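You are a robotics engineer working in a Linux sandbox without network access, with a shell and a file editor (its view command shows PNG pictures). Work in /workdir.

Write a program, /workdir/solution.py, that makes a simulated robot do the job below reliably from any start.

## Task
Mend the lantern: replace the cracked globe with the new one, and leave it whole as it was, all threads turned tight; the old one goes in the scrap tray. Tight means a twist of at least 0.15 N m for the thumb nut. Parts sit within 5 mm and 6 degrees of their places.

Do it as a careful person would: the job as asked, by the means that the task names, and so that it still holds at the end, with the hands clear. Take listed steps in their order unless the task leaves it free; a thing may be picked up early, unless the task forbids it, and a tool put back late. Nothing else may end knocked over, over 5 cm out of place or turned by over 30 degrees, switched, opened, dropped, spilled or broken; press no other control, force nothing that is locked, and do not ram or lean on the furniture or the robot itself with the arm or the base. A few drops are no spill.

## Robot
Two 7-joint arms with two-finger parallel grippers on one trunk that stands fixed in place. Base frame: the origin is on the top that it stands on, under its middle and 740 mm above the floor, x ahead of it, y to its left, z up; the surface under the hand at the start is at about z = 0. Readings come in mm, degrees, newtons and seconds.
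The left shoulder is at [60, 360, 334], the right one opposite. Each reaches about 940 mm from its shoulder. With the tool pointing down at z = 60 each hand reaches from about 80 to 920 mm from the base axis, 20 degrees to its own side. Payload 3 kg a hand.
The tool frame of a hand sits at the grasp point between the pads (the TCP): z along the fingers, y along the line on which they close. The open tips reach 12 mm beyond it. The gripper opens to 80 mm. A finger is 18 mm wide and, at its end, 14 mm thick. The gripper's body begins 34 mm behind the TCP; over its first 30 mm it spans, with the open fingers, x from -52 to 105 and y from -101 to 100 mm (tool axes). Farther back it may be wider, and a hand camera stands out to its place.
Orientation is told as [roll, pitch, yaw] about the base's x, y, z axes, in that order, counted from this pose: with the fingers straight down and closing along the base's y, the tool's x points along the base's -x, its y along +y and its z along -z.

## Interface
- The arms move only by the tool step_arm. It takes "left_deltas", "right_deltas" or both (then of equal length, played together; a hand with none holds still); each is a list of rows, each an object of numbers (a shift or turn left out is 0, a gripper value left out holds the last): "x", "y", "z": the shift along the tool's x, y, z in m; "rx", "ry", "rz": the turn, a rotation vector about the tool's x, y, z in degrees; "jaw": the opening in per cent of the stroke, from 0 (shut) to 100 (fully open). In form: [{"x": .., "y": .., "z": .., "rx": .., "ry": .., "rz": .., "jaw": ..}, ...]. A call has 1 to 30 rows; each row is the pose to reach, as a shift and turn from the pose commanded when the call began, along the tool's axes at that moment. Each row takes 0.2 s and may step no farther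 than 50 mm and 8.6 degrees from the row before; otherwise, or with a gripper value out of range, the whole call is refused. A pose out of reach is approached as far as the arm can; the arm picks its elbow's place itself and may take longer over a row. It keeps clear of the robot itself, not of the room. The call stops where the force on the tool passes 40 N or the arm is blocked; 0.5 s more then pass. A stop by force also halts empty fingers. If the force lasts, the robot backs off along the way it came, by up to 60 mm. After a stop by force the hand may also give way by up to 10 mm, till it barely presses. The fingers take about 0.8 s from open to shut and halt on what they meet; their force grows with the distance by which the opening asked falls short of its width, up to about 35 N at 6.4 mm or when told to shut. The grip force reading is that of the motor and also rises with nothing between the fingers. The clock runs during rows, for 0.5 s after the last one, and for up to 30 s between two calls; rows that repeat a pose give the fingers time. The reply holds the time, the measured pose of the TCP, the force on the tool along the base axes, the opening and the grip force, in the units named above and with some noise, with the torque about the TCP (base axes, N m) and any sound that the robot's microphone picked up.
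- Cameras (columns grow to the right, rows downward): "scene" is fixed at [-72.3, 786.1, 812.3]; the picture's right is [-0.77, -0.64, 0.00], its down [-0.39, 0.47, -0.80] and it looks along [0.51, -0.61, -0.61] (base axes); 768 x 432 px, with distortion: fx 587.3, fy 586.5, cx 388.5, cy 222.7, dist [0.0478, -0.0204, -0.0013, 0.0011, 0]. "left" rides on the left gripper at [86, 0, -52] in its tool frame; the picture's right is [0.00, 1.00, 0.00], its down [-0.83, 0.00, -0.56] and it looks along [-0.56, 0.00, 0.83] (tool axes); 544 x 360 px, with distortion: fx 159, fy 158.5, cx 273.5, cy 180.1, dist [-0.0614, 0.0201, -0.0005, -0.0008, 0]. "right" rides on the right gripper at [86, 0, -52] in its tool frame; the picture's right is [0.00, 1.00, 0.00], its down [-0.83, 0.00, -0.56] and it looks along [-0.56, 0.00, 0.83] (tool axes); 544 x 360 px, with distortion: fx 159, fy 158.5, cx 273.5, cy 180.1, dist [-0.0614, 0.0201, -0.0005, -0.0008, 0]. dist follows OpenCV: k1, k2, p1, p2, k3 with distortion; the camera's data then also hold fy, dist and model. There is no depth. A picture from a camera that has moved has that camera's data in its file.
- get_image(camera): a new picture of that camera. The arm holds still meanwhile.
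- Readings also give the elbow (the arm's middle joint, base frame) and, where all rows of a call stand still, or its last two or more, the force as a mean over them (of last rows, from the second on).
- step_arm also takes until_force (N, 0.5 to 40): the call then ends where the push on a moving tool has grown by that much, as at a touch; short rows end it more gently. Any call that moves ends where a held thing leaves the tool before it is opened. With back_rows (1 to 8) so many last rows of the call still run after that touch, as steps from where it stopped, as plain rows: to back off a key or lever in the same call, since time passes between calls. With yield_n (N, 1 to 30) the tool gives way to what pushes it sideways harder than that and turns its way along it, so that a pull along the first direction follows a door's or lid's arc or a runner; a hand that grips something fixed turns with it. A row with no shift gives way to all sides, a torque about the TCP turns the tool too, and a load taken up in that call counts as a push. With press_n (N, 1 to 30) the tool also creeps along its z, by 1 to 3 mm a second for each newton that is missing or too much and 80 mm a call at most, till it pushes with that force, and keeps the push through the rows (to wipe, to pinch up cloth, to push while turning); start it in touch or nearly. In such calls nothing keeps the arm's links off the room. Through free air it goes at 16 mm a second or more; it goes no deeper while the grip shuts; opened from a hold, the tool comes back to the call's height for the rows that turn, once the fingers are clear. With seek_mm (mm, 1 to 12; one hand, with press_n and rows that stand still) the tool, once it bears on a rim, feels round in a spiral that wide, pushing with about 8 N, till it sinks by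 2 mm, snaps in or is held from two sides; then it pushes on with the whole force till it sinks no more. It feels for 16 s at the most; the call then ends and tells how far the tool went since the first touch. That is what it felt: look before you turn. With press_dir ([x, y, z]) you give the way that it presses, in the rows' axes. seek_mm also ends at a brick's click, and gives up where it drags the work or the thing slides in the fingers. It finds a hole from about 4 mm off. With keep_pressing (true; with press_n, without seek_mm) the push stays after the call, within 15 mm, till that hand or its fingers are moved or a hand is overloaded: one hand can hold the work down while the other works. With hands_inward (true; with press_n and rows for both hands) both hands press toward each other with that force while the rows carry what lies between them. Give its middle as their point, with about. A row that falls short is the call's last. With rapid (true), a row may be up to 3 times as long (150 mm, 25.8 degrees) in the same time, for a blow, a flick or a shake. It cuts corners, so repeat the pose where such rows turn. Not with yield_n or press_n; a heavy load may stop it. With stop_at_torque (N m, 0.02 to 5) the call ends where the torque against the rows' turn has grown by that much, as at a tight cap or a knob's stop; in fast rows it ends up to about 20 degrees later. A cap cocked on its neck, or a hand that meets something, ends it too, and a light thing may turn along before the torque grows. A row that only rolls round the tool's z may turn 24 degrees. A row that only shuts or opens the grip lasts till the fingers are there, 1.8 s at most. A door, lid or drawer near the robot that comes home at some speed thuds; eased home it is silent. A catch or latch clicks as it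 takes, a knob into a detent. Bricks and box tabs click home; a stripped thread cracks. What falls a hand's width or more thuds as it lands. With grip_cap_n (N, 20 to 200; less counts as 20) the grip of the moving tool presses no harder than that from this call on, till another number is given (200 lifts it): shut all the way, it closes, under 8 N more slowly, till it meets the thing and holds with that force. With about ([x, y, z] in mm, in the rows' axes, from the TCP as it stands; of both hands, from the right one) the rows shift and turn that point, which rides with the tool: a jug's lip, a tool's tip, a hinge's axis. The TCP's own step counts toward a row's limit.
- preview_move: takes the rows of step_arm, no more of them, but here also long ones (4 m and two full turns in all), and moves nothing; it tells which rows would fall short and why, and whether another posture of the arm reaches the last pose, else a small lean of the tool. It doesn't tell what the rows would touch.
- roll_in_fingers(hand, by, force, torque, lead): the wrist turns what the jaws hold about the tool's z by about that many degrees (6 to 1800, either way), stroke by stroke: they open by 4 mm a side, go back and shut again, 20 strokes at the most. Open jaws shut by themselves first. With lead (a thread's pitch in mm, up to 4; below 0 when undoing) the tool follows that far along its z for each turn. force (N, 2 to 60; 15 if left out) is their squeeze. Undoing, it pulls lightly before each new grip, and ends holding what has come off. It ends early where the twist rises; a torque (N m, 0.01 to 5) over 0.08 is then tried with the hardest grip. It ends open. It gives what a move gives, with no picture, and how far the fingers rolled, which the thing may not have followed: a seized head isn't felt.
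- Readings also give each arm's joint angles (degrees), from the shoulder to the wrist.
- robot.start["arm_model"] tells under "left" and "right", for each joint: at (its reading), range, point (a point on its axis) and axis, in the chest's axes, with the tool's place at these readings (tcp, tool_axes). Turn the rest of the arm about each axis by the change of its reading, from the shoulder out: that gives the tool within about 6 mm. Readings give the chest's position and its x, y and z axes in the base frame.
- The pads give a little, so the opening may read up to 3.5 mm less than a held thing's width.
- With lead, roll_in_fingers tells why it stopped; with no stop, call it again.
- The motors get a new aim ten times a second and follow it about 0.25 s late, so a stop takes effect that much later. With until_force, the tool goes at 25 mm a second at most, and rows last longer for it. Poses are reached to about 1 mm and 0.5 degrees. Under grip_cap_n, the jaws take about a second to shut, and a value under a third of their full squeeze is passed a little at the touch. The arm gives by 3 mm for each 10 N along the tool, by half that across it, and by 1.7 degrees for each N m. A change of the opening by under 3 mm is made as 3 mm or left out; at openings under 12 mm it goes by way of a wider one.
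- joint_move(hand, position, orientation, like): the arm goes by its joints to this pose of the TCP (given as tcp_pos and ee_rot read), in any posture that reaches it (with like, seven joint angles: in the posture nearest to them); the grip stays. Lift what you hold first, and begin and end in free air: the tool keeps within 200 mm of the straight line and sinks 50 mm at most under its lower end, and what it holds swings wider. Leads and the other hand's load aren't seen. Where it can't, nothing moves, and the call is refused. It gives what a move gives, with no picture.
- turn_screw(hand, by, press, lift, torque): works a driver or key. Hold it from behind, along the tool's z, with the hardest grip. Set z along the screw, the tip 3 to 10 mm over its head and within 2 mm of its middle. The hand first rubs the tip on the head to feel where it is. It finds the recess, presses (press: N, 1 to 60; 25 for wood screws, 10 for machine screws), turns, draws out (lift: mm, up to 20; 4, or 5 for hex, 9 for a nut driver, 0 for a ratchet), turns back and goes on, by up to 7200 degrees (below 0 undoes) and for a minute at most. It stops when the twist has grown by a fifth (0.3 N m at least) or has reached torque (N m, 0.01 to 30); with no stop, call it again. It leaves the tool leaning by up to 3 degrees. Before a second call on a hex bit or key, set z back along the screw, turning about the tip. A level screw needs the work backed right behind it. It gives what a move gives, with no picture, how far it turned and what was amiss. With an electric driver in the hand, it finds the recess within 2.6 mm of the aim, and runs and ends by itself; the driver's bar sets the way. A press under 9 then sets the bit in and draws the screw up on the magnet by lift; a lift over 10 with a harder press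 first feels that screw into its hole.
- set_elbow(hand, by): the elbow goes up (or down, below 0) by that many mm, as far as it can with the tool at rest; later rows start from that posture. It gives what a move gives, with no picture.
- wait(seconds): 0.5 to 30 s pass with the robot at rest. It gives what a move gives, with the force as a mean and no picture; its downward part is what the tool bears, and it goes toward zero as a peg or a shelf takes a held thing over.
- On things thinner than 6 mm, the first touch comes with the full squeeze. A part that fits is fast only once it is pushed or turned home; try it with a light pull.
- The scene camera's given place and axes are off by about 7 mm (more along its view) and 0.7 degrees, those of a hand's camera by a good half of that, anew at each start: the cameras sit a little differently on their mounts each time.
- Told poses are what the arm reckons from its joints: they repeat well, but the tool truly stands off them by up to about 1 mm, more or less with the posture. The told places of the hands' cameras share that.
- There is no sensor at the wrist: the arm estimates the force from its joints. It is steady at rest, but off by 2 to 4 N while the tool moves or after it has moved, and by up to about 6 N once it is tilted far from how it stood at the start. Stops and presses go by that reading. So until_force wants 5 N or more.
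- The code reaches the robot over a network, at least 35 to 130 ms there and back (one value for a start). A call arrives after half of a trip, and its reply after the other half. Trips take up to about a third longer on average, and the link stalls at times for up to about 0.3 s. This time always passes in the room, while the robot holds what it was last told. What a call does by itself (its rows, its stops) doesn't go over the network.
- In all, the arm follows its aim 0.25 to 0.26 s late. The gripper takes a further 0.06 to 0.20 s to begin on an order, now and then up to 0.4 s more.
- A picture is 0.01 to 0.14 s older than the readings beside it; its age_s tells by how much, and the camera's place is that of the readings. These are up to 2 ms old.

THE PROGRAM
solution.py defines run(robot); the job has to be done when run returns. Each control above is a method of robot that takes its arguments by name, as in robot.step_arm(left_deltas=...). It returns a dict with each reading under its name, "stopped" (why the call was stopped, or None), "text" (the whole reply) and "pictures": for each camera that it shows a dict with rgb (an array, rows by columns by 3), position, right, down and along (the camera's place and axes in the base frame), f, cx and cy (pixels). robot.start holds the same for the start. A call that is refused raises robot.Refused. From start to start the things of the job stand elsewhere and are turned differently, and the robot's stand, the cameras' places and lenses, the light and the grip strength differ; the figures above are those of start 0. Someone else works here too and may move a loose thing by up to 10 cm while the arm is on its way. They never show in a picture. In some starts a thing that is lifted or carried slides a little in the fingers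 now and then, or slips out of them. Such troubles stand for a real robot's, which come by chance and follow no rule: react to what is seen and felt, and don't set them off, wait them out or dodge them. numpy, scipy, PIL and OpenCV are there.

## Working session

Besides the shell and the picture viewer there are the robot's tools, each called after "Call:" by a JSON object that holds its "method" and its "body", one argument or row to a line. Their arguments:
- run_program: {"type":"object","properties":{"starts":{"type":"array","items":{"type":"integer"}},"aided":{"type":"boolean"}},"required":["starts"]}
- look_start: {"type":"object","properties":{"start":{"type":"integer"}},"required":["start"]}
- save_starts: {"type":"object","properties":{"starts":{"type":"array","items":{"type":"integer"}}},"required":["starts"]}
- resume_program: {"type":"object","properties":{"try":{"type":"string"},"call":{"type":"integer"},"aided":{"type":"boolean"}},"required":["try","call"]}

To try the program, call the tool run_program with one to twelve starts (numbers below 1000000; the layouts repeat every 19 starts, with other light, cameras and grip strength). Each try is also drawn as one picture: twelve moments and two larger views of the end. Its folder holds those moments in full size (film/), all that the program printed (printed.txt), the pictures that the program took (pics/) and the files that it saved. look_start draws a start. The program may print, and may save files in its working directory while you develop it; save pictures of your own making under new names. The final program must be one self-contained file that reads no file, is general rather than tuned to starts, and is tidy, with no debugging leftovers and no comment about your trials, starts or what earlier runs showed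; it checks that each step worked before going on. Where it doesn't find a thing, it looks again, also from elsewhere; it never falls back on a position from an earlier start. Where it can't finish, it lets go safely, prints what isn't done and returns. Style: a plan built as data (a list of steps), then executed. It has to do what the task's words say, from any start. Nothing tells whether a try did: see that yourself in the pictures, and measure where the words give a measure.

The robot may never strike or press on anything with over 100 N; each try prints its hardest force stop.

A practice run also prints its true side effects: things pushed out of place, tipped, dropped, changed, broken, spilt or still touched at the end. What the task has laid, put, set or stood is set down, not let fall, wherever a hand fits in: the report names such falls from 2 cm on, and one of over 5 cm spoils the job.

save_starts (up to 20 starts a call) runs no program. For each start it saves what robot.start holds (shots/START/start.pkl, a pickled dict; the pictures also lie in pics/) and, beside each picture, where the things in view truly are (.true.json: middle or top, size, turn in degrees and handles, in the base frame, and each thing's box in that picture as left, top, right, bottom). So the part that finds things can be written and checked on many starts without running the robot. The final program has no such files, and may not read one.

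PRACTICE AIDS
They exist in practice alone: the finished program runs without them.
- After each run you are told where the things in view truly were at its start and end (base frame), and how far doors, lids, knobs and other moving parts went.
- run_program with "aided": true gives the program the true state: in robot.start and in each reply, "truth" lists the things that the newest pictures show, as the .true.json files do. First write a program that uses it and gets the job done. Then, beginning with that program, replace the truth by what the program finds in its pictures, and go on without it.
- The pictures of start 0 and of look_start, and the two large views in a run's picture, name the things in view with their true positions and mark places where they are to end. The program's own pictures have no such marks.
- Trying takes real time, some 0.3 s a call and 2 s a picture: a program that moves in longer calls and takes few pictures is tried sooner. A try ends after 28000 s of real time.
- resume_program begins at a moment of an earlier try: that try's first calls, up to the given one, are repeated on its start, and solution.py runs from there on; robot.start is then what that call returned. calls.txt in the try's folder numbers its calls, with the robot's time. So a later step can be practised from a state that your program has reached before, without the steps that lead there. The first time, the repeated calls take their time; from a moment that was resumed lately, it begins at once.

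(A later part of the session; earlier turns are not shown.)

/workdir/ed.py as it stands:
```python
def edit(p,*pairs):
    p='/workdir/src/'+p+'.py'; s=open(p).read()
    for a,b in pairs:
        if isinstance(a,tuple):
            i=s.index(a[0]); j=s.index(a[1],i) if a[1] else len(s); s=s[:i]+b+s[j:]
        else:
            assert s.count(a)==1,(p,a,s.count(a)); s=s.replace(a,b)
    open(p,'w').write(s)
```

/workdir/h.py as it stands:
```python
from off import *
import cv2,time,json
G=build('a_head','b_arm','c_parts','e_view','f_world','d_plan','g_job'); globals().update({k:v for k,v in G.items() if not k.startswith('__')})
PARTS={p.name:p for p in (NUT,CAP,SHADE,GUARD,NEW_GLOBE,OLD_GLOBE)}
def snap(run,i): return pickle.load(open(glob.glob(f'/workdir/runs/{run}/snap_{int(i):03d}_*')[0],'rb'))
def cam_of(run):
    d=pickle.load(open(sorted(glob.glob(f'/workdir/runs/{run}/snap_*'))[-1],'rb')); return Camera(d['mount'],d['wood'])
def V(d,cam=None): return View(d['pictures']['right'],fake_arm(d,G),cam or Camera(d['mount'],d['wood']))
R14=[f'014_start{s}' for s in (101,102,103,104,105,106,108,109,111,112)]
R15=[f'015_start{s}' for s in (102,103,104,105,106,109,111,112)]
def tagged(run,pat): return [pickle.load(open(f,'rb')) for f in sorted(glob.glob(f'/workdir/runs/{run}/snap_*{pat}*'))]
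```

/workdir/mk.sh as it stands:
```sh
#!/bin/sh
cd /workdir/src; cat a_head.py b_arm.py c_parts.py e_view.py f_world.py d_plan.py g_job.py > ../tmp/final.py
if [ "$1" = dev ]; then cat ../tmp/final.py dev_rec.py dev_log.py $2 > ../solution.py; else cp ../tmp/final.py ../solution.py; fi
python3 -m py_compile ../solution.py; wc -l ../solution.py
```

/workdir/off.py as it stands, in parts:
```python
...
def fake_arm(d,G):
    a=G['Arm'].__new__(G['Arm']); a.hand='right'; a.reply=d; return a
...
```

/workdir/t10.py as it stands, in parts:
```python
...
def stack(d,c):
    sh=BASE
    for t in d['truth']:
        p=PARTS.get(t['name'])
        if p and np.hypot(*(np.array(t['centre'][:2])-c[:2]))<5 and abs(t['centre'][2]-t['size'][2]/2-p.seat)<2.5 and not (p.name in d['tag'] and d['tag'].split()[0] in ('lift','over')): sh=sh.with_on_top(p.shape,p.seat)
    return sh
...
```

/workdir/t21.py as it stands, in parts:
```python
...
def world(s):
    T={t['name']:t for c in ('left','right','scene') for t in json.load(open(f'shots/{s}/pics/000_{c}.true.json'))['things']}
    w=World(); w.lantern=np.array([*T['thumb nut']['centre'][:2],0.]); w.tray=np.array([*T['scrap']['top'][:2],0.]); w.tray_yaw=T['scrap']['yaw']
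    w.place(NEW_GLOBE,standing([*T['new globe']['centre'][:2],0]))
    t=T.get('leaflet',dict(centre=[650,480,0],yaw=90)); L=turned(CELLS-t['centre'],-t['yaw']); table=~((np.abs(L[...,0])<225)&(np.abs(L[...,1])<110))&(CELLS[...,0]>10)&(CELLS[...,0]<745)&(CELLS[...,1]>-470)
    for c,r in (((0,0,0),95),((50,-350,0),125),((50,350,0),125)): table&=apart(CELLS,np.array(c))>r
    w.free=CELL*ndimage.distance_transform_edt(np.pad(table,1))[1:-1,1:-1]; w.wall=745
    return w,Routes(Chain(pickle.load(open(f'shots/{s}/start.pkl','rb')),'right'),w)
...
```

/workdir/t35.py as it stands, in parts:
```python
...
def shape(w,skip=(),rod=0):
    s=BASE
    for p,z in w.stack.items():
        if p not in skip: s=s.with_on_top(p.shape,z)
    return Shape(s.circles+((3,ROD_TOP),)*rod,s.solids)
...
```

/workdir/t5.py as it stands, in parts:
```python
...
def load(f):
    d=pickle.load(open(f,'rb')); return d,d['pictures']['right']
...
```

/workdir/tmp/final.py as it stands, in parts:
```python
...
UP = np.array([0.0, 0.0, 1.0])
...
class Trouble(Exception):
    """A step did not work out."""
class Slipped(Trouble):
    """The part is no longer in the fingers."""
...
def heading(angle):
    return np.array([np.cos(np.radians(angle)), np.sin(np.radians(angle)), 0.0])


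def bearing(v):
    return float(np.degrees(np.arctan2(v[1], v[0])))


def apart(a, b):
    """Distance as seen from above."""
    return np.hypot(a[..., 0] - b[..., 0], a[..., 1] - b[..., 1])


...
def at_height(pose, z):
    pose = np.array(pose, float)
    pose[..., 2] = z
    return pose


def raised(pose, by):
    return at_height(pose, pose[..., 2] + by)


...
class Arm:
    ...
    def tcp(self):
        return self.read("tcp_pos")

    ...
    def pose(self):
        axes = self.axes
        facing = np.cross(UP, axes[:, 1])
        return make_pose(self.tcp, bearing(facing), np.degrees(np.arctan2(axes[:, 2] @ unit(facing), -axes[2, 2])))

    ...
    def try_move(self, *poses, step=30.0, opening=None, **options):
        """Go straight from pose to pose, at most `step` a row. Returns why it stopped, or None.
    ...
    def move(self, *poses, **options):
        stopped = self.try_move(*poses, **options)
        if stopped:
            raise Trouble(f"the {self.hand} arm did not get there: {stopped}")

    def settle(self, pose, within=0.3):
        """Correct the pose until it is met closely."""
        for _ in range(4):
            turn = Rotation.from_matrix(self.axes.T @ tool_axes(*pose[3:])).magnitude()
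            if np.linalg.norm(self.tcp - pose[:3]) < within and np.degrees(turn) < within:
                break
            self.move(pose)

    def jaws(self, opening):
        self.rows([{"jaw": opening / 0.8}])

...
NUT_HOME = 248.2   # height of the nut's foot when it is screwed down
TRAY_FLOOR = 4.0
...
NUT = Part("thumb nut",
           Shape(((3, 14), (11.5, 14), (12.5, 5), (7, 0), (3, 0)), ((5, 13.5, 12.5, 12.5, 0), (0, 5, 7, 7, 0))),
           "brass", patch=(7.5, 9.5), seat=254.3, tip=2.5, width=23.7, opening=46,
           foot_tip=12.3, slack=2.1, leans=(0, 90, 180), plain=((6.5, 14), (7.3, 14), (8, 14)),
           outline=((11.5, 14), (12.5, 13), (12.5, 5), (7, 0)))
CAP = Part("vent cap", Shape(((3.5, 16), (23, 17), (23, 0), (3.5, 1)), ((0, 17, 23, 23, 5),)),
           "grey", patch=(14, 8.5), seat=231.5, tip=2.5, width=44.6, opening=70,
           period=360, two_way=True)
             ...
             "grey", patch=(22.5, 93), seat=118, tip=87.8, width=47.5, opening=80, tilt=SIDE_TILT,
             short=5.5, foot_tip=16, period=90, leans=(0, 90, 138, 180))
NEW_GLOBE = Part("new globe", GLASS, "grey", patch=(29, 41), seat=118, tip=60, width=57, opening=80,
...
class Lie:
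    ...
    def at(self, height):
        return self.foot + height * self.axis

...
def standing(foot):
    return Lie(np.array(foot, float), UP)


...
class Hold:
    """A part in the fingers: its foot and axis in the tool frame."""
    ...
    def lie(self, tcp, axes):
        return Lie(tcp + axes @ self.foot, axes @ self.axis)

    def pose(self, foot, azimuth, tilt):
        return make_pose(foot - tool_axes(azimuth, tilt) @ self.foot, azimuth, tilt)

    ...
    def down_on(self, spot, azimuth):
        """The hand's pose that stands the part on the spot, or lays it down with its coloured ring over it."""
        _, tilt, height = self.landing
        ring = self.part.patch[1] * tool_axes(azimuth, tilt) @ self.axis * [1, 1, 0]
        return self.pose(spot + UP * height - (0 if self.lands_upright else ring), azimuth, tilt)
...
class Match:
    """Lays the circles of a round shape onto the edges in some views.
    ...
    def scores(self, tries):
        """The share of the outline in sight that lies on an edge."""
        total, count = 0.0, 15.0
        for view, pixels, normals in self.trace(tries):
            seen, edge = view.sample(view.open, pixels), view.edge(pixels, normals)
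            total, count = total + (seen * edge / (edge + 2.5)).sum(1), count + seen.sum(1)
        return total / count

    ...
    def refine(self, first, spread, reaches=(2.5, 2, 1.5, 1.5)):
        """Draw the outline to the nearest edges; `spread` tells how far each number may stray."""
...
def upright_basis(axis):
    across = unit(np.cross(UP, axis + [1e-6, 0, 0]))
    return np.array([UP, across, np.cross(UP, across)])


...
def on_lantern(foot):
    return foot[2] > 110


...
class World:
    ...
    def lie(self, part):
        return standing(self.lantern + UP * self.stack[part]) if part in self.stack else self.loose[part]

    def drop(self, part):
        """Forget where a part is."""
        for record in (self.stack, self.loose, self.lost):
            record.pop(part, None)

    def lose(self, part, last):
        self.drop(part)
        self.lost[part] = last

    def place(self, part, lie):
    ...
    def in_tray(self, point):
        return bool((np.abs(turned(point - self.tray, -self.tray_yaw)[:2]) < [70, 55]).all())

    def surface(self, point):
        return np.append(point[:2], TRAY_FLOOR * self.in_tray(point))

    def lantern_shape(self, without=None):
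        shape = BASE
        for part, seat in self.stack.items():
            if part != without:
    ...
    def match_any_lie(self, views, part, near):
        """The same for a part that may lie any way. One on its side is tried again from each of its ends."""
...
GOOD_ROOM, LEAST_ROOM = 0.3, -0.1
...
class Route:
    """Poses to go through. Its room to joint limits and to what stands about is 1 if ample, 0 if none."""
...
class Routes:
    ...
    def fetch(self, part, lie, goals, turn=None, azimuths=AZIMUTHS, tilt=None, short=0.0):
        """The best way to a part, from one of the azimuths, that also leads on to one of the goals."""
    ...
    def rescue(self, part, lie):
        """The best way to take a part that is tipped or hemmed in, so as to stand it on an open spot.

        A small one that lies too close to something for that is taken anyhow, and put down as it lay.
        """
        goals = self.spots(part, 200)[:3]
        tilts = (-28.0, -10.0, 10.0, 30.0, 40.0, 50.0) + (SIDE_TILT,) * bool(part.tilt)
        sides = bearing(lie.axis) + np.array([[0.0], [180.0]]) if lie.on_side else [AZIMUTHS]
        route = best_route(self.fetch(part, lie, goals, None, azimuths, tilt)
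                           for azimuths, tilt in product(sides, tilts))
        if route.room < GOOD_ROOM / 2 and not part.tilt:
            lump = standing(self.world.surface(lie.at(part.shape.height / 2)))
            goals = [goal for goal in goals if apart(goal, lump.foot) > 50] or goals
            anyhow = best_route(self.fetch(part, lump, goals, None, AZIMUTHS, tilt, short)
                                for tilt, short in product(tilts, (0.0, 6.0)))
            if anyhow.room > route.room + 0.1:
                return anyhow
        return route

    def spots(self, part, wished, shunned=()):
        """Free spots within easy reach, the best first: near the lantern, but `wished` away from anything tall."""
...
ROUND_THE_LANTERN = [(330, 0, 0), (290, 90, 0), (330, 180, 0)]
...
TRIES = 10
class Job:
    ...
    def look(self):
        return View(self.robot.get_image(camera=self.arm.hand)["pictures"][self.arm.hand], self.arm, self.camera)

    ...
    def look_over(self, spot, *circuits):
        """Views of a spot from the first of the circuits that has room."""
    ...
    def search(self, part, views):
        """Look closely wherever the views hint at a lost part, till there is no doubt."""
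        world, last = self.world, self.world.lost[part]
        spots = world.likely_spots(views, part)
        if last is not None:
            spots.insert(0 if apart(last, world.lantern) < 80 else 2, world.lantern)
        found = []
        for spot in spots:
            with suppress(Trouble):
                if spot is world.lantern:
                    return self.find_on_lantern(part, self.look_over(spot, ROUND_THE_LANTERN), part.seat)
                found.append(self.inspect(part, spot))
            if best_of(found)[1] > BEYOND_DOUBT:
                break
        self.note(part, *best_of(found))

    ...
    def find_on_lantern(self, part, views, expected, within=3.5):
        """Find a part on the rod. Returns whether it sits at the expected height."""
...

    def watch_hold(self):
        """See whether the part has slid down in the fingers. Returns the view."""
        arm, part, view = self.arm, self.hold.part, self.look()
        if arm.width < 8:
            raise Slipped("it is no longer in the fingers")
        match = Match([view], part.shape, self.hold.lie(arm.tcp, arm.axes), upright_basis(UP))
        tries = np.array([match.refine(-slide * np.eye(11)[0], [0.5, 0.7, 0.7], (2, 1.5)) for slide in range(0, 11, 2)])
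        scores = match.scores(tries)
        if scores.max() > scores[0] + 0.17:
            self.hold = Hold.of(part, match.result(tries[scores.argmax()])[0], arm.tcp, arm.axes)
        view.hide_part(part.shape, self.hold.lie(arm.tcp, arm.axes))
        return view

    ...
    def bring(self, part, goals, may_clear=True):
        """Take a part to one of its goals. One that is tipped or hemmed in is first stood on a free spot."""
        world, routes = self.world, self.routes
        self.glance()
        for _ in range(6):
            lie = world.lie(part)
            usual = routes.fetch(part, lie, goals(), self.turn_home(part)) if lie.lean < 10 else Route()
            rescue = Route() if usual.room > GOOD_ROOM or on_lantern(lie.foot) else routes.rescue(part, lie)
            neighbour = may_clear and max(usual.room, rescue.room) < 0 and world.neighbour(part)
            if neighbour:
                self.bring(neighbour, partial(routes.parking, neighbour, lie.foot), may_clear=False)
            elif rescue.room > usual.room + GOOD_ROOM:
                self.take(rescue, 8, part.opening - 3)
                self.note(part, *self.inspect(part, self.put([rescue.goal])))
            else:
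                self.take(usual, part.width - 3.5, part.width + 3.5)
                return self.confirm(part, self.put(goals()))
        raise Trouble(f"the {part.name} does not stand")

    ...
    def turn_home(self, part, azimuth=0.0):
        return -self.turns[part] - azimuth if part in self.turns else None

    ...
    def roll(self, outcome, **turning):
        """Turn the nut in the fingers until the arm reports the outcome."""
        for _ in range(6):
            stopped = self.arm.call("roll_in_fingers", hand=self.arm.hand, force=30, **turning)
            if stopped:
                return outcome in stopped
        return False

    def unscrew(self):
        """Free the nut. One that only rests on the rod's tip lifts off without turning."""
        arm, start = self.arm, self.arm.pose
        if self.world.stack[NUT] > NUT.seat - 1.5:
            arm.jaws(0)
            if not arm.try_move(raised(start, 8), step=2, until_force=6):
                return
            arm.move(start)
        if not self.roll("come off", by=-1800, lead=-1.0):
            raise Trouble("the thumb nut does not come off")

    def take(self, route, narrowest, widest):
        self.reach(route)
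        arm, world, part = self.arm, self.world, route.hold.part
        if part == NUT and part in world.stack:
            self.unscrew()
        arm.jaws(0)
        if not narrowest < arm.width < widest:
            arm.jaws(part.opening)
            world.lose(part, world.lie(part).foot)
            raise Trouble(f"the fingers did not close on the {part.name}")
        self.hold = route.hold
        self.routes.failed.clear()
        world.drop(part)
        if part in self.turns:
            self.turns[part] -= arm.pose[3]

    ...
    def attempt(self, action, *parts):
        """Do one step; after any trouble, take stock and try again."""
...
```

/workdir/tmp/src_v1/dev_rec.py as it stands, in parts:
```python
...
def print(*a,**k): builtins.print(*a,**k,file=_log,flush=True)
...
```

```bash
cd /workdir; for s in 305 311; do sed -n '/  off /,$p' runs/025_start$s/log.txt | grep -v "^      \[" | sed 's/  */ /g; s/\.0\b//g' | cut -c1-200; done
```

```text
 off tcp [366.2 206.6 272.8] az 100 w 23.7 F [-0.2 0.2 -1.7] Mz -0.09 nut [366, 207, 266] tilt 1 yaw 25 lantern [366, 207, 129] yaw -105 rel 130 
CYCLE 0 turn
 let go tcp [367.1 205.6 268.1] az -30 w 45.5 F [-0.5 1.1 -0.4] Mz -0.15 nut [366, 207, 261] tilt 0 yaw -105 lantern [366, 207, 129] yaw -105 rel 0 
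 grip tcp [368.4 205.9 269. ] az -30 w 23.4 F [ 0.8 3. -1.1] Mz -0.22 nut [366, 207, 261] tilt 0 yaw -105 lantern [366, 207, 129] yaw -105 rel 0 
 pull tcp [368.4 205.8 269.1] az -30 w 23.4 F [-1. -0.5 -0.8] Mz -0.10 nut [366, 207, 262] tilt 0 yaw -105 lantern [366, 207, 129] yaw -105 rel 0 stopped in row 3 (right hand): the force on the tool c
 turn tcp [368.7 206.2 268.9] az -10 w 23.4 F [-0.4 1.9 0.1] Mz -0.14 nut [366, 206, 261] tilt 0 yaw -85 lantern [366, 207, 129] yaw -105 rel 20 
 pull tcp [367.9 205.6 277.2] az -10 w 23.4 F [-0.7 0.3 -2.6] Mz -0.20 nut [366, 206, 270] tilt 0 yaw -86 lantern [366, 207, 129] yaw -105 rel 19 
CYCLE 20 turn
 let go tcp [367.8 205.9 288. ] az 10 w 46.5 F [-0.4 0.4 -0.5] Mz -0.05 nut [360, 192, 261] tilt 93 yaw -19 lantern [366, 207, 129] yaw -105 rel 86 
 grip tcp [367.5 205.2 269. ] az -30 w 18.7 F [-2.4 -2.3 0.4] Mz -0.06 nut [367, 202, 262] tilt 88 yaw -31 lantern [368, 210, 131] yaw -105 rel 74 
 pull tcp [367.2 204.3 268.7] az -30 w 18.7 F [-2.9 -2.4 -1.9] Mz 0.00 nut [367, 202, 262] tilt 87 yaw -32 lantern [368, 209, 130] yaw -105 rel 73 stopped in row 3 (right hand): the force on the tool 
 turn tcp [371. 204.4 268.9] az -13 w 18.7 F [ 0.7 -2.5 -2. ] Mz -0.11 nut [371, 202, 262] tilt 86 yaw -15 lantern [371, 210, 130] yaw -100 rel 85 stopped in row 3 (right hand): the torque grew by the
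 pull tcp [370.6 204.2 268.9] az -13 w 18.7 F [ 1.5 -1.7 -3.2] Mz -0.06 nut [371, 202, 262] tilt 86 yaw -15 lantern [371, 210, 130] yaw -100 rel 85 stopped in row 3 (right hand): the force on the tool
 turn tcp [371.9 204.7 268.9] az 0 w 18.5 F [ 1.6 -1.8 -2.9] Mz -0.15 nut [373, 202, 262] tilt 85 yaw -2 lantern [371, 210, 130] yaw -99 rel 97 stopped in row 3 (right hand): the torque grew by the am
 pull tcp [371.8 204.1 269.3] az 0 w 18.7 F [ 0.6 -1.9 -3.6] Mz -0.10 nut [373, 202, 262] tilt 86 yaw -2 lantern [371, 209, 130] yaw -100 rel 98 stopped in row 3 (right hand): the force on the tool ch
 turn tcp [369.8 209.1 269.7] az 20 w 18.5 F [ 2.1 3.6 -3.8] Mz -0.15 nut [372, 207, 263] tilt 87 yaw 19 lantern [367, 217, 130] yaw -88 rel 107 stopped in row 3 (right hand): the torque grew by the a
 pull tcp [370.2 208.9 270.4] az 20 w 18.5 F [ 0.3 3. -2.7] Mz -0.10 nut [372, 207, 263] tilt 85 yaw 17 lantern [367, 216, 130] yaw -88 rel 105 stopped in row 4 (right hand): the force on the tool cha
 turn tcp [371.2 207.9 271.2] az 40 w 13.8 F [ 2.7 -0.9 4.3] Mz -0.11 nut [372, 209, 261] tilt 91 yaw 40 lantern [368, 218, 129] yaw -88 rel 128 
 pull tcp [369.5 208.1 276.8] az 40 w 13.8 F [-0.2 1. -2.3] Mz -0.04 nut [370, 209, 267] tilt 90 yaw 40 lantern [368, 218, 129] yaw -88 rel 128 
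CYCLE 20 roll
 let go tcp [367.3 206.2 288.8] az 50 w 45.8 F [-0.3 1. -0.7] Mz -0.11 nut [-616, 211, -727] tilt 90 yaw -9 lantern [368, 218, 129] yaw -88 rel 79 
fell
clock 332.7 cpu 17
 off tcp [338.6 177.9 273.8] az 100 w 23.7 F [ 0.6 -0.3 -2.6] Mz 0.25 nut [339, 178, 267] tilt 1 yaw 55 lantern [339, 178, 129] yaw -66 rel 121 
CYCLE 0 turn
 let go tcp [338.2 176.1 268.4] az -30 w 45.8 F [0.5 0.5 0. ] Mz 0.08 nut [339, 178, 261] tilt 0 yaw -75 lantern [339, 178, 129] yaw -66 rel -9 
 grip tcp [338.8 176.8 268.7] az -30 w 23.7 F [ 2. 1.3 -0.4] Mz 0.21 nut [338, 177, 262] tilt 0 yaw -75 lantern [339, 177, 129] yaw -66 rel -9 
 pull tcp [338.3 176.1 276.5] az -30 w 23.7 F [ 0.5 -1. -1.2] Mz 0.10 nut [338, 176, 270] tilt 0 yaw -75 lantern [339, 177, 129] yaw -66 rel -9 
CYCLE 20 turn
 let go tcp [338.6 176.4 288.4] az 10 w 45.8 F [ 0.8 -0.1 -0.1] Mz 0.24 nut [339, 177, 261] tilt 0 yaw -36 lantern [339, 177, 129] yaw -66 rel 30 
 grip tcp [338.4 176.6 269.3] az -30 w 24 F [ 2.5 2.2 -1. ] Mz 0.01 nut [338, 177, 262] tilt 0 yaw -36 lantern [338, 177, 129] yaw -66 rel 30 
 pull tcp [338.5 176.5 269.8] az -30 w 24 F [2.6 2. 0.2] Mz 0.20 nut [338, 177, 262] tilt 0 yaw -36 lantern [339, 177, 129] yaw -66 rel 30 stopped in row 3 (right hand): the force on the tool changed
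 turn tcp [338.8 176.8 269.7] az -10 w 24 F [ 2. 2. -1.3] Mz 0.04 nut [338, 177, 262] tilt 0 yaw -16 lantern [339, 177, 129] yaw -66 rel 50 stopped in row 3 (right hand): the torque grew by the amount
 pull tcp [338.3 176.1 277. ] az -10 w 24 F [ 0.9 -0.4 -3.4] Mz 0.11 nut [338, 176, 269] tilt 0 yaw -16 lantern [339, 177, 129] yaw -66 rel 50 
CYCLE 20 roll
 let go tcp [338.4 175.8 289.3] az 50 w 45.8 F [ 0.9 -0.4 1.6] Mz 0.18 nut [338, 160, 261] tilt 93 yaw -5 lantern [339, 177, 129] yaw -66 rel 61 
 grip tcp [337.7 176. 269.2] az -30 w 14.4 F [-1.7 -3.8 1. ] Mz 0.07 nut [346, 171, 261] tilt 88 yaw -25 lantern [339, 179, 130] yaw -67 rel 42 
 pull tcp [337.2 175.7 269.3] az -30 w 14.4 F [-1.2 -3.9 0.2] Mz 0.02 nut [346, 171, 261] tilt 87 yaw -24 lantern [339, 179, 130] yaw -67 rel 43 stopped in row 3 (right hand): the force on the tool ch
 out tcp [335.3 174.4 268.4] az -20 w 14.7 F [ 0.9 -0.9 -0.3] Mz 0.21 nut [345, 171, 261] tilt 88 yaw -16 lantern [337, 179, 129] yaw -66 rel 50 the grip shut on nothing
 out tcp [335.3 174.4 268.4] az -20 w 14.7 F [ 0.9 -1. -0.4] Mz 0.21 nut [345, 171, 261] tilt 88 yaw -16 lantern [337, 179, 129] yaw -66 rel 50 the jaws are shut, and hold nothing
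 out tcp [335.3 174.4 268.4] az -20 w 14.7 F [ 0.8 -0.9 -0.4] Mz 0.21 nut [345, 171, 261] tilt 88 yaw -16 lantern [337, 179, 129] yaw -66 rel 50 the jaws are shut, and hold nothing
 out tcp [335.4 174.4 268.4] az -20 w 14.7 F [ 0.9 -0.9 -0.3] Mz 0.21 nut [345, 171, 261] tilt 88 yaw -15 lantern [337, 179, 129] yaw -66 rel 51 the jaws are shut, and hold nothing
 out tcp [335.4 174.4 268.4] az -20 w 14.7 F [ 0.9 -0.9 -0.4] Mz 0.21 nut [345, 171, 261] tilt 88 yaw -15 lantern [337, 179, 129] yaw -66 rel 51 the jaws are shut, and hold nothing
 out tcp [335.4 174.4 268.4] az -20 w 14.7 F [ 1. -0.8 -0.4] Mz 0.20 nut [345, 171, 261] tilt 88 yaw -15 lantern [337, 179, 129] yaw -66 rel 51 the jaws are shut, and hold nothing
stuck
clock 342.7 cpu 16
```

```bash
cd /workdir; python3 - <<'E'
from ed import edit
edit('c_parts',("             short=5.5, foot_tip=16,","             foot_tip=16,"))
edit('f_world',
 ("""        self.drop(part)
        if on_lantern(lie.foot):
""","""        self.drop(part)
        if on_lantern(lie.foot) and not lie.on_side and apart(lie.foot, self.lantern) < 5:
"""),
 ("""    def surface(self, point):
        return np.append(point[:2], TRAY_FLOOR * self.in_tray(point))
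""","""    def surface(self, point):
        \"\"\"Where a loose part rests at this place: on the cap, in the tray or on the table.\"\"\"
        if CAP in self.stack and apart(point, self.lantern) < CAP.shape.radius + 10:
            return np.append(point[:2], NUT_HOME)
        return np.append(point[:2], TRAY_FLOOR * self.in_tray(point))
"""))
edit('d_plan',
 (("        goals = self.spots(part, 200)[:3]","        tilts = ("),'''        world, goals = self.world, self.spots(part, 200)[:3]
        lump = standing(world.surface(lie.at(part.shape.height / 2)))
        if on_lantern(lump.foot):   # the rod beside it has to stay out of the fingers
            return self.fetch(part, lump, goals, None, bearing(lump.foot - world.lantern) + np.array([0.0, 180.0]))
'''),
 ("""            lump = standing(self.world.surface(lie.at(part.shape.height / 2)))
            goals = [""","""            goals = ["""))
edit('g_job',
 ("""                    return self.find_on_lantern(part, self.look_over(spot, ROUND_THE_LANTERN), part.seat)
""","""                    close = self.look_over(spot, ROUND_THE_LANTERN)
                    if part == NUT:   # it may lie on the cap
                        found.append(world.match_any_lie(close, part, spot))
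                    return self.find_on_lantern(part, close, part.seat)
"""),
 (("            usual = routes.fetch(part, lie, goals()","            neighbour = may_clear"),'''            astray = part in world.loose and (lie.lean > 10 or on_lantern(lie.foot))
            usual = Route() if astray else routes.fetch(part, lie, goals(), self.turn_home(part))
            rescue = Route() if usual.room > GOOD_ROOM or part in world.stack else routes.rescue(part, lie)
'''),
 (("    def unscrew(","    def take("),'''    def unscrew(self):
        """Free the nut. At the very top of its thread, a light pull or a short turn and a pull will do."""
        arm = self.arm
        if self.world.stack[NUT] > NUT.seat - 1.5:
            arm.jaws(0)
            for _ in range(4):
                start = arm.pose
                if not arm.try_move(raised(start, 8), step=2, until_force=6):
                    return
                arm.move(start)
                arm.try_move(start + [0, 0, 0, 20, 0], stop_at_torque=0.15)
        if not self.roll("come off", by=-1800, lead=-1.0):
            raise Trouble("the thumb nut does not come off")

'''),
 (("    def watch_hold(","        scores = match.scores(tries)"),'''    def watch_hold(self):
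        """See whether the part has slid down or outward in the fingers. Returns the view."""
        arm, part, view = self.arm, self.hold.part, self.look()
        if arm.width < 8:
            raise Slipped("it is no longer in the fingers")
        match = Match([view], part.shape, self.hold.lie(arm.tcp, arm.axes), upright_basis(heading(arm.pose[3])))
        slides = product(range(0, 11, 2), (0, 2.5, 5) if part.tilt else (0,))
        tries = np.array([match.refine(np.pad([-down, 0.0, -out], (0, 8)), [0.5, 0.7, 0.7], (2, 1.5))
                          for down, out in slides])
'''))
E
cat > t61.py <<'E'
from h import *
from itertools import product
for name in sys.argv[1:]:
  out=[]
  for x in pickle.load(open('tmp/holds.pkl','rb')):
    if x[0]!=name or abs(x[4])>15 or abs(x[2])>15 or x[5]>5: continue
    d=pickle.load(open(x[1],'rb')); p=PARTS[name]; a=fake_arm(d,G); h=Hold(p,*d['hold'][1:]); v=V(d); az=a.pose[3]
    m=Match([v],p.shape,h.lie(a.tcp,a.axes),upright_basis(heading(az)))
    tries=np.array([m.refine(np.pad([-dn,0.,-o],(0,8)),[0.5,0.7,0.7],(2,1.5)) for dn,o in product(range(0,11,2),(0,2.5,5))]); sc=m.scores(tries); b=tries[sc.argmax()]
    acc=sc.max()>sc[0]+0.17
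    if acc or abs(x[2])>3: print(name,x[1][5:26],'true f,s,u',np.array(x[2:5]),'est',b[[2,1,0]]*[-1,1,1],f'score {sc.max():.2f} at rest {sc[0]:.2f}',acc)
E
python3 t61.py 'globe guard' 'new globe' 'cracked globe'
```

```text
globe guard 014_start102/snap_032 true f,s,u [ 1.83 -0.16 -0.12] est [ 4.13 -0.52 -0.25] score 0.72 at rest 0.48 True
globe guard 014_start103/snap_093 true f,s,u [-0.11 -0.66 -8.82] est [-0.52  0.97 -6.2 ] score 0.71 at rest 0.51 True
globe guard 014_start103/snap_094 true f,s,u [-0.17  0.1  -8.82] est [-0.54  0.92 -6.19] score 0.70 at rest 0.50 True
globe guard 014_start103/snap_095 true f,s,u [ 0.12 -0.19 -8.02] est [-0.03  0.96 -7.98] score 0.68 at rest 0.48 True
globe guard 014_start103/snap_096 true f,s,u [ 0.45 -0.03 -7.82] est [-0.09  0.9  -8.01] score 0.71 at rest 0.50 True
globe guard 014_start103/snap_097 true f,s,u [-0.03 -0.45 -8.22] est [ 0.18  0.8  -7.96] score 0.69 at rest 0.50 True
globe guard 014_start103/snap_098 true f,s,u [-0.29 -0.14 -8.52] est [-0.5   1.05 -6.16] score 0.67 at rest 0.48 True
globe guard 014_start103/snap_099 true f,s,u [-0.15  0.07 -7.92] est [ 0.1   1.1  -7.99] score 0.69 at rest 0.50 True
globe guard 014_start112/snap_032 true f,s,u [3.07 0.55 0.28] est [1.21 0.06 0.12] score 0.71 at rest 0.71 False
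globe guard 014_start112/snap_033 true f,s,u [ 3.3   0.28 -0.52] est [ 1.1   0.3  -1.65] score 0.72 at rest 0.72 False
globe guard 022_start207/snap_112 true f,s,u [3.36 0.64 0.28] est [ 2.33 -0.79  0.14] score 0.72 at rest 0.52 True
globe guard 024_start302/snap_051 true f,s,u [ 5.47  0.01 -0.53] est [ 4.66  0.8  -0.1 ] score 0.77 at rest 0.53 True
globe guard 024_start304/snap_091 true f,s,u [-1.59  0.85 -7.29] est [ 0.11 -0.08 -9.97] score 0.58 at rest 0.39 True
globe guard 024_start309/snap_033 true f,s,u [4.57 0.   0.57] est [4.66 0.6  0.01] score 0.76 at rest 0.47 True
globe guard 024_start310/snap_051 true f,s,u [ 3.53 -0.57 -1.43] est [ 3.37 -0.93 -1.7 ] score 0.77 at rest 0.57 True
```

```bash
cd /workdir; cat > src/x_nut2.py <<'E'

_slide=Job.slide_on; _modes=[]
def _sabotage(self,azimuth):
    if not _modes: return _slide(self,azimuth)
    off,ang,z=_modes.pop(0); arm=self.arm
    p=self.hold.down_on(self.world.lantern+heading(azimuth+ang)*off+UP*z,azimuth)
    arm.move(at_height(p,arm.tcp[2])); arm.settle(at_height(p,arm.tcp[2])); arm.try_move(p,step=3,until_force=6)
    print('   DROP',off,ang,z); raise Slipped('let go on purpose')
Job.slide_on=_sabotage
def _exp(robot):
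    global TRIES
    job=Job(robot); TRIES=5
    job.attempt(Job.make_room); job.attempt(Job.look_round); job.attempt(Job.set_aside,NUT)
    rng=np.random.default_rng(int(job.world.lantern[0]))
    for mode in [(5,rng.uniform(0,360),260),(16.5,rng.choice([0,180]),248.5),(2.5,rng.uniform(0,360),264),(0,0,259)]:
        _modes.append(mode); print('FIT')
        if not job.attempt(Job.fit,NUT): print('GAVE UP'); return
        print('ASIDE')
        if not job.attempt(Job.set_aside,NUT): print('GAVE UP'); return
    print('mended')
_run=_exp
E
./mk.sh dev x_nut2.py
```

```text
1675 ../solution.py
```

Call:
{"method": "run_program", "body": {
  "starts": [305,311,301,302],
  "aided": true
}}

```text
start 305: the program ran to its end; ended at 441 s after 153 calls; force stops 0; side effects: none; picture: runs/026_start305/film.png
truly, at the start (base frame, mm): gas lantern base middle [367.0, 207.0, 129.0], turned -105.0 degrees; new globe middle [338.0, 56.0, 41.0], turned -70.0 degrees; globe guard middle [367.0, 207.0, 167.0], turned -105.0 degrees; lantern shade middle [367.0, 207.0, 220.0], turned -105.0 degrees; vent cap middle [367.0, 207.0, 240.0], turned -105.0 degrees; thumb nut middle [367.0, 207.0, 255.0], turned -105.0 degrees; cracked globe middle [367.0, 207.0, 159.0], turned -105.0 degrees; scrap top [332.0, -159.0, 4.0], turned -93.0 degrees; leaflet middle [590.0, 479.0, 133.0], turned -80.0 degrees
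truly, at the end (base frame, mm): gas lantern base middle [366.0, 207.0, 129.0], turned -105.0 degrees; new globe middle [338.0, 56.0, 41.0], turned -70.0 degrees; globe guard middle [366.0, 207.0, 167.0], turned -105.0 degrees; lantern shade middle [366.0, 207.0, 220.0], turned -105.0 degrees; vent cap middle [366.0, 207.0, 240.0], turned -105.0 degrees; thumb nut middle [363.0, 217.0, 259.0], turned -128.0 degrees; cracked globe middle [366.0, 207.0, 159.0], turned -105.0 degrees; scrap top [332.0, -159.0, 4.0], turned -93.0 degrees; leaflet middle [590.0, 479.0, 133.0], turned -80.0 degrees
5 troubles 0 slips ['GAVE UP']

start 311: the program ran to its end; ended at 1045 s after 579 calls; force stops 0; side effects: none; picture: runs/026_start311/film.png
truly, at the start (base frame, mm): gas lantern base middle [339.0, 178.0, 129.0], turned -66.0 degrees; new globe middle [259.0, -35.0, 41.0], turned 108.0 degrees; globe guard middle [339.0, 178.0, 167.0], turned -66.0 degrees; lantern shade middle [339.0, 178.0, 220.0], turned -66.0 degrees; vent cap middle [339.0, 178.0, 240.0], turned -66.0 degrees; thumb nut middle [339.0, 178.0, 255.0], turned -66.0 degrees; cracked globe middle [339.0, 178.0, 159.0], turned -66.0 degrees; scrap top [462.0, -149.0, 4.0], turned -91.0 degrees; scrap tray middle [462.0, -149.0, 15.0], turned -91.0 degrees; leaflet middle [571.0, 314.0, 133.0], turned -86.0 degrees
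truly, at the end (base frame, mm): gas lantern base middle [337.0, 177.0, 129.0], turned -65.0 degrees; new globe middle [259.0, -35.0, 41.0], turned 108.0 degrees; globe guard middle [337.0, 176.0, 167.0], turned -65.0 degrees; lantern shade middle [337.0, 176.0, 220.0], turned -65.0 degrees; vent cap middle [337.0, 177.0, 240.0], turned -65.0 degrees; thumb nut middle [406.0, -15.0, 7.0], turned -166.0 degrees; cracked globe middle [337.0, 176.0, 159.0], turned -65.0 degrees; scrap top [462.0, -149.0, 4.0], turned -91.0 degrees; scrap tray middle [462.0, -149.0, 15.0], turned -91.0 degrees; leaflet middle [571.0, 314.0, 133.0], turned -86.0 degrees
4 troubles 0 slips ['mended']

start 301: the program ran to its end; ended at 1179 s after 658 calls; force stops 0; side effects: none; picture: runs/026_start301/film.png
truly, at the start (base frame, mm): gas lantern base middle [493.0, 17.0, 129.0], turned -173.0 degrees; new globe middle [282.0, 74.0, 41.0], turned -107.0 degrees; globe guard middle [493.0, 17.0, 167.0], turned -173.0 degrees; lantern shade middle [493.0, 17.0, 220.0], turned -173.0 degrees; vent cap middle [493.0, 17.0, 240.0], turned -173.0 degrees; thumb nut middle [493.0, 17.0, 255.0], turned -173.0 degrees; cracked globe middle [493.0, 17.0, 159.0], turned -173.0 degrees; scrap top [272.0, -155.0, 4.0], turned -96.0 degrees; leaflet middle [580.0, 362.0, 133.0], turned -77.0 degrees
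truly, at the end (base frame, mm): gas lantern base middle [494.0, 17.0, 129.0], turned -173.0 degrees; new globe middle [282.0, 74.0, 41.0], turned -107.0 degrees; globe guard middle [494.0, 19.0, 167.0], turned -173.0 degrees; lantern shade middle [494.0, 18.0, 220.0], turned -173.0 degrees; vent cap middle [494.0, 18.0, 240.0], turned -173.0 degrees; thumb nut middle [519.0, -162.0, 7.0], turned 175.0 degrees; cracked globe middle [494.0, 18.0, 159.0], turned -173.0 degrees; scrap top [272.0, -155.0, 4.0], turned -96.0 degrees; scrap tray middle [272.0, -155.0, 15.0], turned -96.0 degrees
7 troubles 1 slips ['mended']

start 302: the program ran to its end; ended at 1665 s after 875 calls; force stops 0; side effects: none; picture: runs/026_start302/film.png
truly, at the start (base frame, mm): gas lantern base middle [206.0, 127.0, 129.0], turned -67.0 degrees; new globe middle [365.0, 150.0, 41.0], turned 117.0 degrees; globe guard middle [206.0, 127.0, 167.0], turned -67.0 degrees; lantern shade middle [206.0, 127.0, 220.0], turned -67.0 degrees; vent cap middle [206.0, 127.0, 240.0], turned -67.0 degrees; thumb nut middle [206.0, 127.0, 255.0], turned -67.0 degrees; cracked globe middle [206.0, 127.0, 159.0], turned -67.0 degrees; scrap top [236.0, -120.0, 4.0], turned -120.0 degrees; leaflet middle [559.0, 375.0, 133.0], turned -86.0 degrees
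truly, at the end (base frame, mm): gas lantern base middle [201.0, 127.0, 129.0], turned -63.0 degrees; new globe middle [389.0, -19.0, 41.0], turned 177.0 degrees; globe guard middle [200.0, 125.0, 167.0], turned -63.0 degrees; lantern shade middle [200.0, 126.0, 220.0], turned -63.0 degrees; vent cap middle [200.0, 127.0, 240.0], turned -63.0 degrees; thumb nut middle [540.0, 10.0, 7.0], turned 152.0 degrees; cracked globe middle [201.0, 126.0, 159.0], turned -63.0 degrees; scrap top [236.0, -120.0, 4.0], turned -120.0 degrees; scrap tray middle [236.0, -120.0, 15.0], turned -120.0 degrees; leaflet middle [559.0, 375.0, 133.0], turned -86.0 degrees
8 troubles 3 slips ['mended']
```

```bash
cd /workdir; for s in 305 311 301 302; do echo == $s; grep -A6 "DROP" runs/026_start$s/log.txt | sed 's/ q \[.*//; s/  */ /g; s/\.0\b//g; s/thumb nut/nut/g' | cut -c1-150; grep -n "trouble\|rolled\|GAVE" runs/026_start$s/log.txt | grep -v purpose| sed 's/  */ /g; s/ p=.*w=/ w=/' | cut -c1-170; done
```

```text
== 305
 DROP 5 134.58576825124035 260
 trouble: let go on purpose
 spots nut [] true c=[363, 217, 259] tilt 49 yaw -128
 [96|29] lie nut near [367.5 205.7] c=[365.6 216.4 260.7] lean 90 az 114 score 0.25 true c=[363, 217, 259] tilt 49 yaw -128
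 [96|29] rod nut [367.5 205.7] h 256.3 score 0.12 true c=[363, 217, 259] tilt 49 yaw -128
 trouble: the nut is not in sight
 spots nut [] true c=[363, 217, 259] tilt 49 yaw -128
7: [41] t=140.5 roll_in_fingers w=38.2 ['fingers rolled: -950.0', 'strokes: 6']
8: [42] t=215.2 roll_in_fingers w=38.2 ['fingers rolled: -900.0', 'strokes: 6']
9: [43] t=246.9 roll_in_fingers w=24.2 ['fingers rolled: -360.0', 'strokes: 3', 'stopped: it has come off its thread and is still held']
23: trouble: the thumb nut is not in sight
27: trouble: the thumb nut is not in sight
31: trouble: the thumb nut is not in sight
35: trouble: the thumb nut is not in sight
36:GAVE UP
== 311
 DROP 5 270.65395210703133 260
 trouble: let go on purpose
 spots nut [] true c=[329, 194, 261] tilt 93 yaw 3
 [93|29] lie nut near [338.4 176.4] c=[328.4 192.9 260.7] lean 90 az 90 score 0.42 true c=[329, 194, 261] tilt 93 yaw 3
 [93|29] rod nut [338.2 176.4] h 254.3 score 0.03 true c=[329, 194, 261] tilt 93 yaw 3
 [96] reach [328.4 192.9 262.7 300.9 0. ] room 1.00
 [100|32] lie nut near [328.4 195.4] c=[328.4 192.9 260.7] lean 90 az 90 score 0.45 true c=[329, 194, 261] tilt 93 yaw 3
--
 DROP 16.5 180 248.5
 trouble: let go on purpose
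 spots nut [] true c=[355, 176, 256] tilt 0 yaw -60
 [272|75] lie nut near [337.8 175.8] c=[354.3 175.1 255.3] lean 0 az 0 score 0.61 true c=[355, 176, 256] tilt 0 yaw -60
 [272|75] rod nut [337.7 175.8] h 254.9 score 0.08 true c=[355, 176, 256] tilt 0 yaw -60
 [275] reach [354.3 175.1 262.7 -2.5 0. ] room 1.00
 [279|78] lie nut near [354.3 175.1] c=[353.5 174.7 255.2] lean 0 az 0 score 0.56 true c=[355, 176, 256] tilt 0 yaw -60
--
 DROP 2.5 173.2536398931768 264
 trouble: let go on purpose
 spots nut [] true c=[341, 169, 260] tilt 51 yaw -69
 [398|107] lie nut near [338. 175.8] c=[340.9 164.5 260.7] lean 90 az 111 score 0.36 true c=[341, 169, 260] tilt 51 yaw -69
 [398|107] rod nut [337.8 175.8] h 258.3 score 0.12 true c=[341, 169, 260] tilt 51 yaw -69
 [401] reach [340.9 164.5 262.7 -75.1 0. ] room 1.00
 [405|110] lie nut near [340. 166.8] c=[341.7 162.4 260.7] lean 90 az 108 score 0.38 true c=[341, 169, 260] tilt 51 yaw -69
--
 DROP 0 0 259
 trouble: let go on purpose
 spots nut [] true c=[337, 177, 261] tilt 0 yaw -111
 [520|139] lie nut near [337.5 175.7] c=[339. 178.1 260.7] lean 90 az -144 score 0.35 true c=[337, 177, 261] tilt 0 yaw -111
 [520|139] rod nut [337.2 175.7] h 254.7 score 0.66 true c=[337, 177, 261] tilt 0 yaw -111
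 [523] reach [337.2 175.7 268.8 330. 0. ] room 1.00
 [527|142] rod nut [336.9 175.7] h 254.4 score 0.59 true c=[337, 177, 261] tilt 0 yaw -111
7: [41] t=136.4 roll_in_fingers w=37.8 ['fingers rolled: -850.0', 'strokes: 6']
8: [42] t=210.2 roll_in_fingers w=37.8 ['fingers rolled: -930.0', 'strokes: 6']
9: [43] t=254.4 roll_in_fingers w=23.7 ['fingers rolled: -540.0', 'strokes: 4', 'stopped: it has come off its thread and is still held']
== 301
 DROP 5 322.4425512943342 260
 trouble: let go on purpose
 spots nut [] true c=[495, 8, 260] tilt 50 yaw -125
 [96|29] lie nut near [494.7 16.5] c=[495.7 7.2 260.7] lean 90 az -66 score 0.37 true c=[495, 8, 260] tilt 50 yaw -125
 [96|29] rod nut [494.7 16.5] h 252.2 score 0.10 true c=[495, 8, 260] tilt 50 yaw -125
 [99] reach [495.7 7.2 262.7 -84.1 0. ] room 1.00
 [103|32] lie nut near [496.7 5. ] c=[496.5 6.8 260.7] lean 90 az -72 score 0.37 true c=[495, 8, 260] tilt 50 yaw -125
--
 DROP 16.5 180 248.5
 trouble: let go on purpose
 spots nut [] true c=[479, 27, 256] tilt 0 yaw -104
 [284|85] lie nut near [494.7 16.7] c=[481. 25.9 255.3] lean 0 az 0 score 0.66 true c=[479, 27, 256] tilt 0 yaw -104
 [284|85] rod nut [494.7 16.7] h 253.9 score 0.07 true c=[479, 27, 256] tilt 0 yaw -104
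 [287] reach [481. 25.9 262.7 326.5 0. ] room 1.00
 [291|88] lie nut near [481. 25.9] c=[481. 26.4 255.2] lean 0 az 0 score 0.42 true c=[479, 27, 256] tilt 0 yaw -104
--
 DROP 2.5 278.6108365239977 264
 trouble: let go on purpose
 spots nut [] true c=[478, 21, 261] tilt 90 yaw -109
 [408|117] lie nut near [494.8 17.1] c=[479.1 20.3 260.7] lean 90 az 162 score 0.40 true c=[478, 21, 261] tilt 90 yaw -109
 [408|117] rod nut [494.8 17.1] h 253.9 score 0.03 true c=[478, 21, 261] tilt 90 yaw -109
 [411] reach [479.1 20.3 262.7 348.4 0. ] room 1.00
 [415|120] lie nut near [476.8 21.1] c=[480.1 20.3 260.7] lean 90 az 162 score 0.42 true c=[478, 21, 261] tilt 90 yaw -109
--
 DROP 0 0 259
 trouble: let go on purpose
 spots nut [] true c=[494, 17, 261] tilt 0 yaw -134
 [600|170] lie nut near [495. 17.1] c=[494.9 18.8 260.7] lean 90 az -63 score 0.38 true c=[494, 17, 261] tilt 0 yaw -134
 [600|170] rod nut [495.1 17. ] h 254.4 score 0.66 true c=[494, 17, 261] tilt 0 yaw -134
 [603] reach [495.1 17. 268.8 315. 0. ] room 1.00
 [607|173] rod nut [495.2 17.1] h 254.2 score 0.63 true c=[494, 17, 261] tilt 0 yaw -134
7: [41] t=145.3 roll_in_fingers w=37.8 ['fingers rolled: -990.0', 'strokes: 7']
8: [42] t=217.6 roll_in_fingers w=37.8 ['fingers rolled: -910.0', 'strokes: 6']
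9: [43] t=248.2 roll_in_fingers w=23.7 ['fingers rolled: -360.0', 'strokes: 3', 'stopped: it has come off its thread and is still held']
34: trouble: the thumb nut is not in sight
56: trouble: it slipped out of the fingers
100: trouble: the thumb nut is not in sight
== 302
 DROP 5 326.94682143490695 260
 trouble: let go on purpose
 spots nut [] true c=[210, 119, 260] tilt 52 yaw -82
 [215|62] lie nut near [205.8 125.7] c=[213.4 115.4 260.7] lean 90 az 150 score 0.30 true c=[210, 119, 260] tilt 52 yaw -82
 [215|62] rod nut [205.8 125.7] h 250.2 score 0.15 true c=[210, 119, 260] tilt 52 yaw -82
 [218] reach [213.4 115.4 262.7 -53.3 0. ] room 1.00
 [222|65] lie nut near [211.3 116.7] c=[214. 114.5 260.7] lean 90 az 153 score 0.39 true c=[210, 119, 260] tilt 52 yaw -82
--
 DROP 16.5 180 248.5
 trouble: let go on purpose
 spots nut [] true c=[189, 129, 256] tilt 0 yaw -91
 [436|120] lie nut near [205. 124.5] c=[188.8 128. 255.3] lean 0 az 0 score 0.61 true c=[189, 129, 256] tilt 0 yaw -91
 [436|120] rod nut [204.8 124.4] h 256.5 score 0.06 true c=[189, 129, 256] tilt 0 yaw -91
 [439] reach [188.8 128. 262.7 347.2 0. ] room 1.00
 [443|123] lie nut near [188.8 128. ] c=[188.5 127.8 255.2] lean 0 az 0 score 0.55 true c=[189, 129, 256] tilt 0 yaw -91
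--
 DROP 2.5 296.3105554576192 264
 trouble: let go on purpose
 spots nut [] true c=[206, 120, 260] tilt 51 yaw -142
 [700|196] lie nut near [201.2 125.7] c=[205.7 117.6 260.7] lean 90 az -9 score 0.34 true c=[206, 120, 260] tilt 51 yaw -142
 [700|196] rod nut [201.1 125.7] h 250.2 score 0.12 true c=[206, 120, 260] tilt 51 yaw -142
 [703] reach [205.7 117.6 262.7 -60.7 0. ] room 1.00
 [707|199] lie nut near [208.2 117.2] c=[206.7 116.6 260.7] lean 90 az -9 score 0.40 true c=[206, 120, 260] tilt 51 yaw -142
--
 DROP 0 0 259
 trouble: let go on purpose
 spots nut [] true c=[201, 127, 261] tilt 0 yaw -158
 [816|228] lie nut near [201. 125.6] c=[203. 128. 260.7] lean 90 az -144 score 0.37 true c=[201, 127, 261] tilt 0 yaw -158
 [816|228] rod nut [200.9 125.7] h 254.4 score 0.64 true c=[201, 127, 261] tilt 0 yaw -158
 [819] reach [200.9 125.7 268.8 345. 0. ] room 1.00
 [823|231] rod nut [200.9 125.6] h 254.2 score 0.58 true c=[201, 127, 261] tilt 0 yaw -158
7: [41] t=143.3 roll_in_fingers w=37.6 ['fingers rolled: -990.0', 'strokes: 7']
8: [42] t=215.6 roll_in_fingers w=37.8 ['fingers rolled: -900.0', 'strokes: 6']
9: [43] t=245.9 roll_in_fingers w=23.7 ['fingers rolled: -360.0', 'strokes: 3', 'stopped: it has come off its thread and is still held']
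19: trouble: it slipped out of the fingers
71: trouble: it slipped out of the fingers
124: trouble: it slipped out of the fingers
138: trouble: something is in the way to the thumb nut
```

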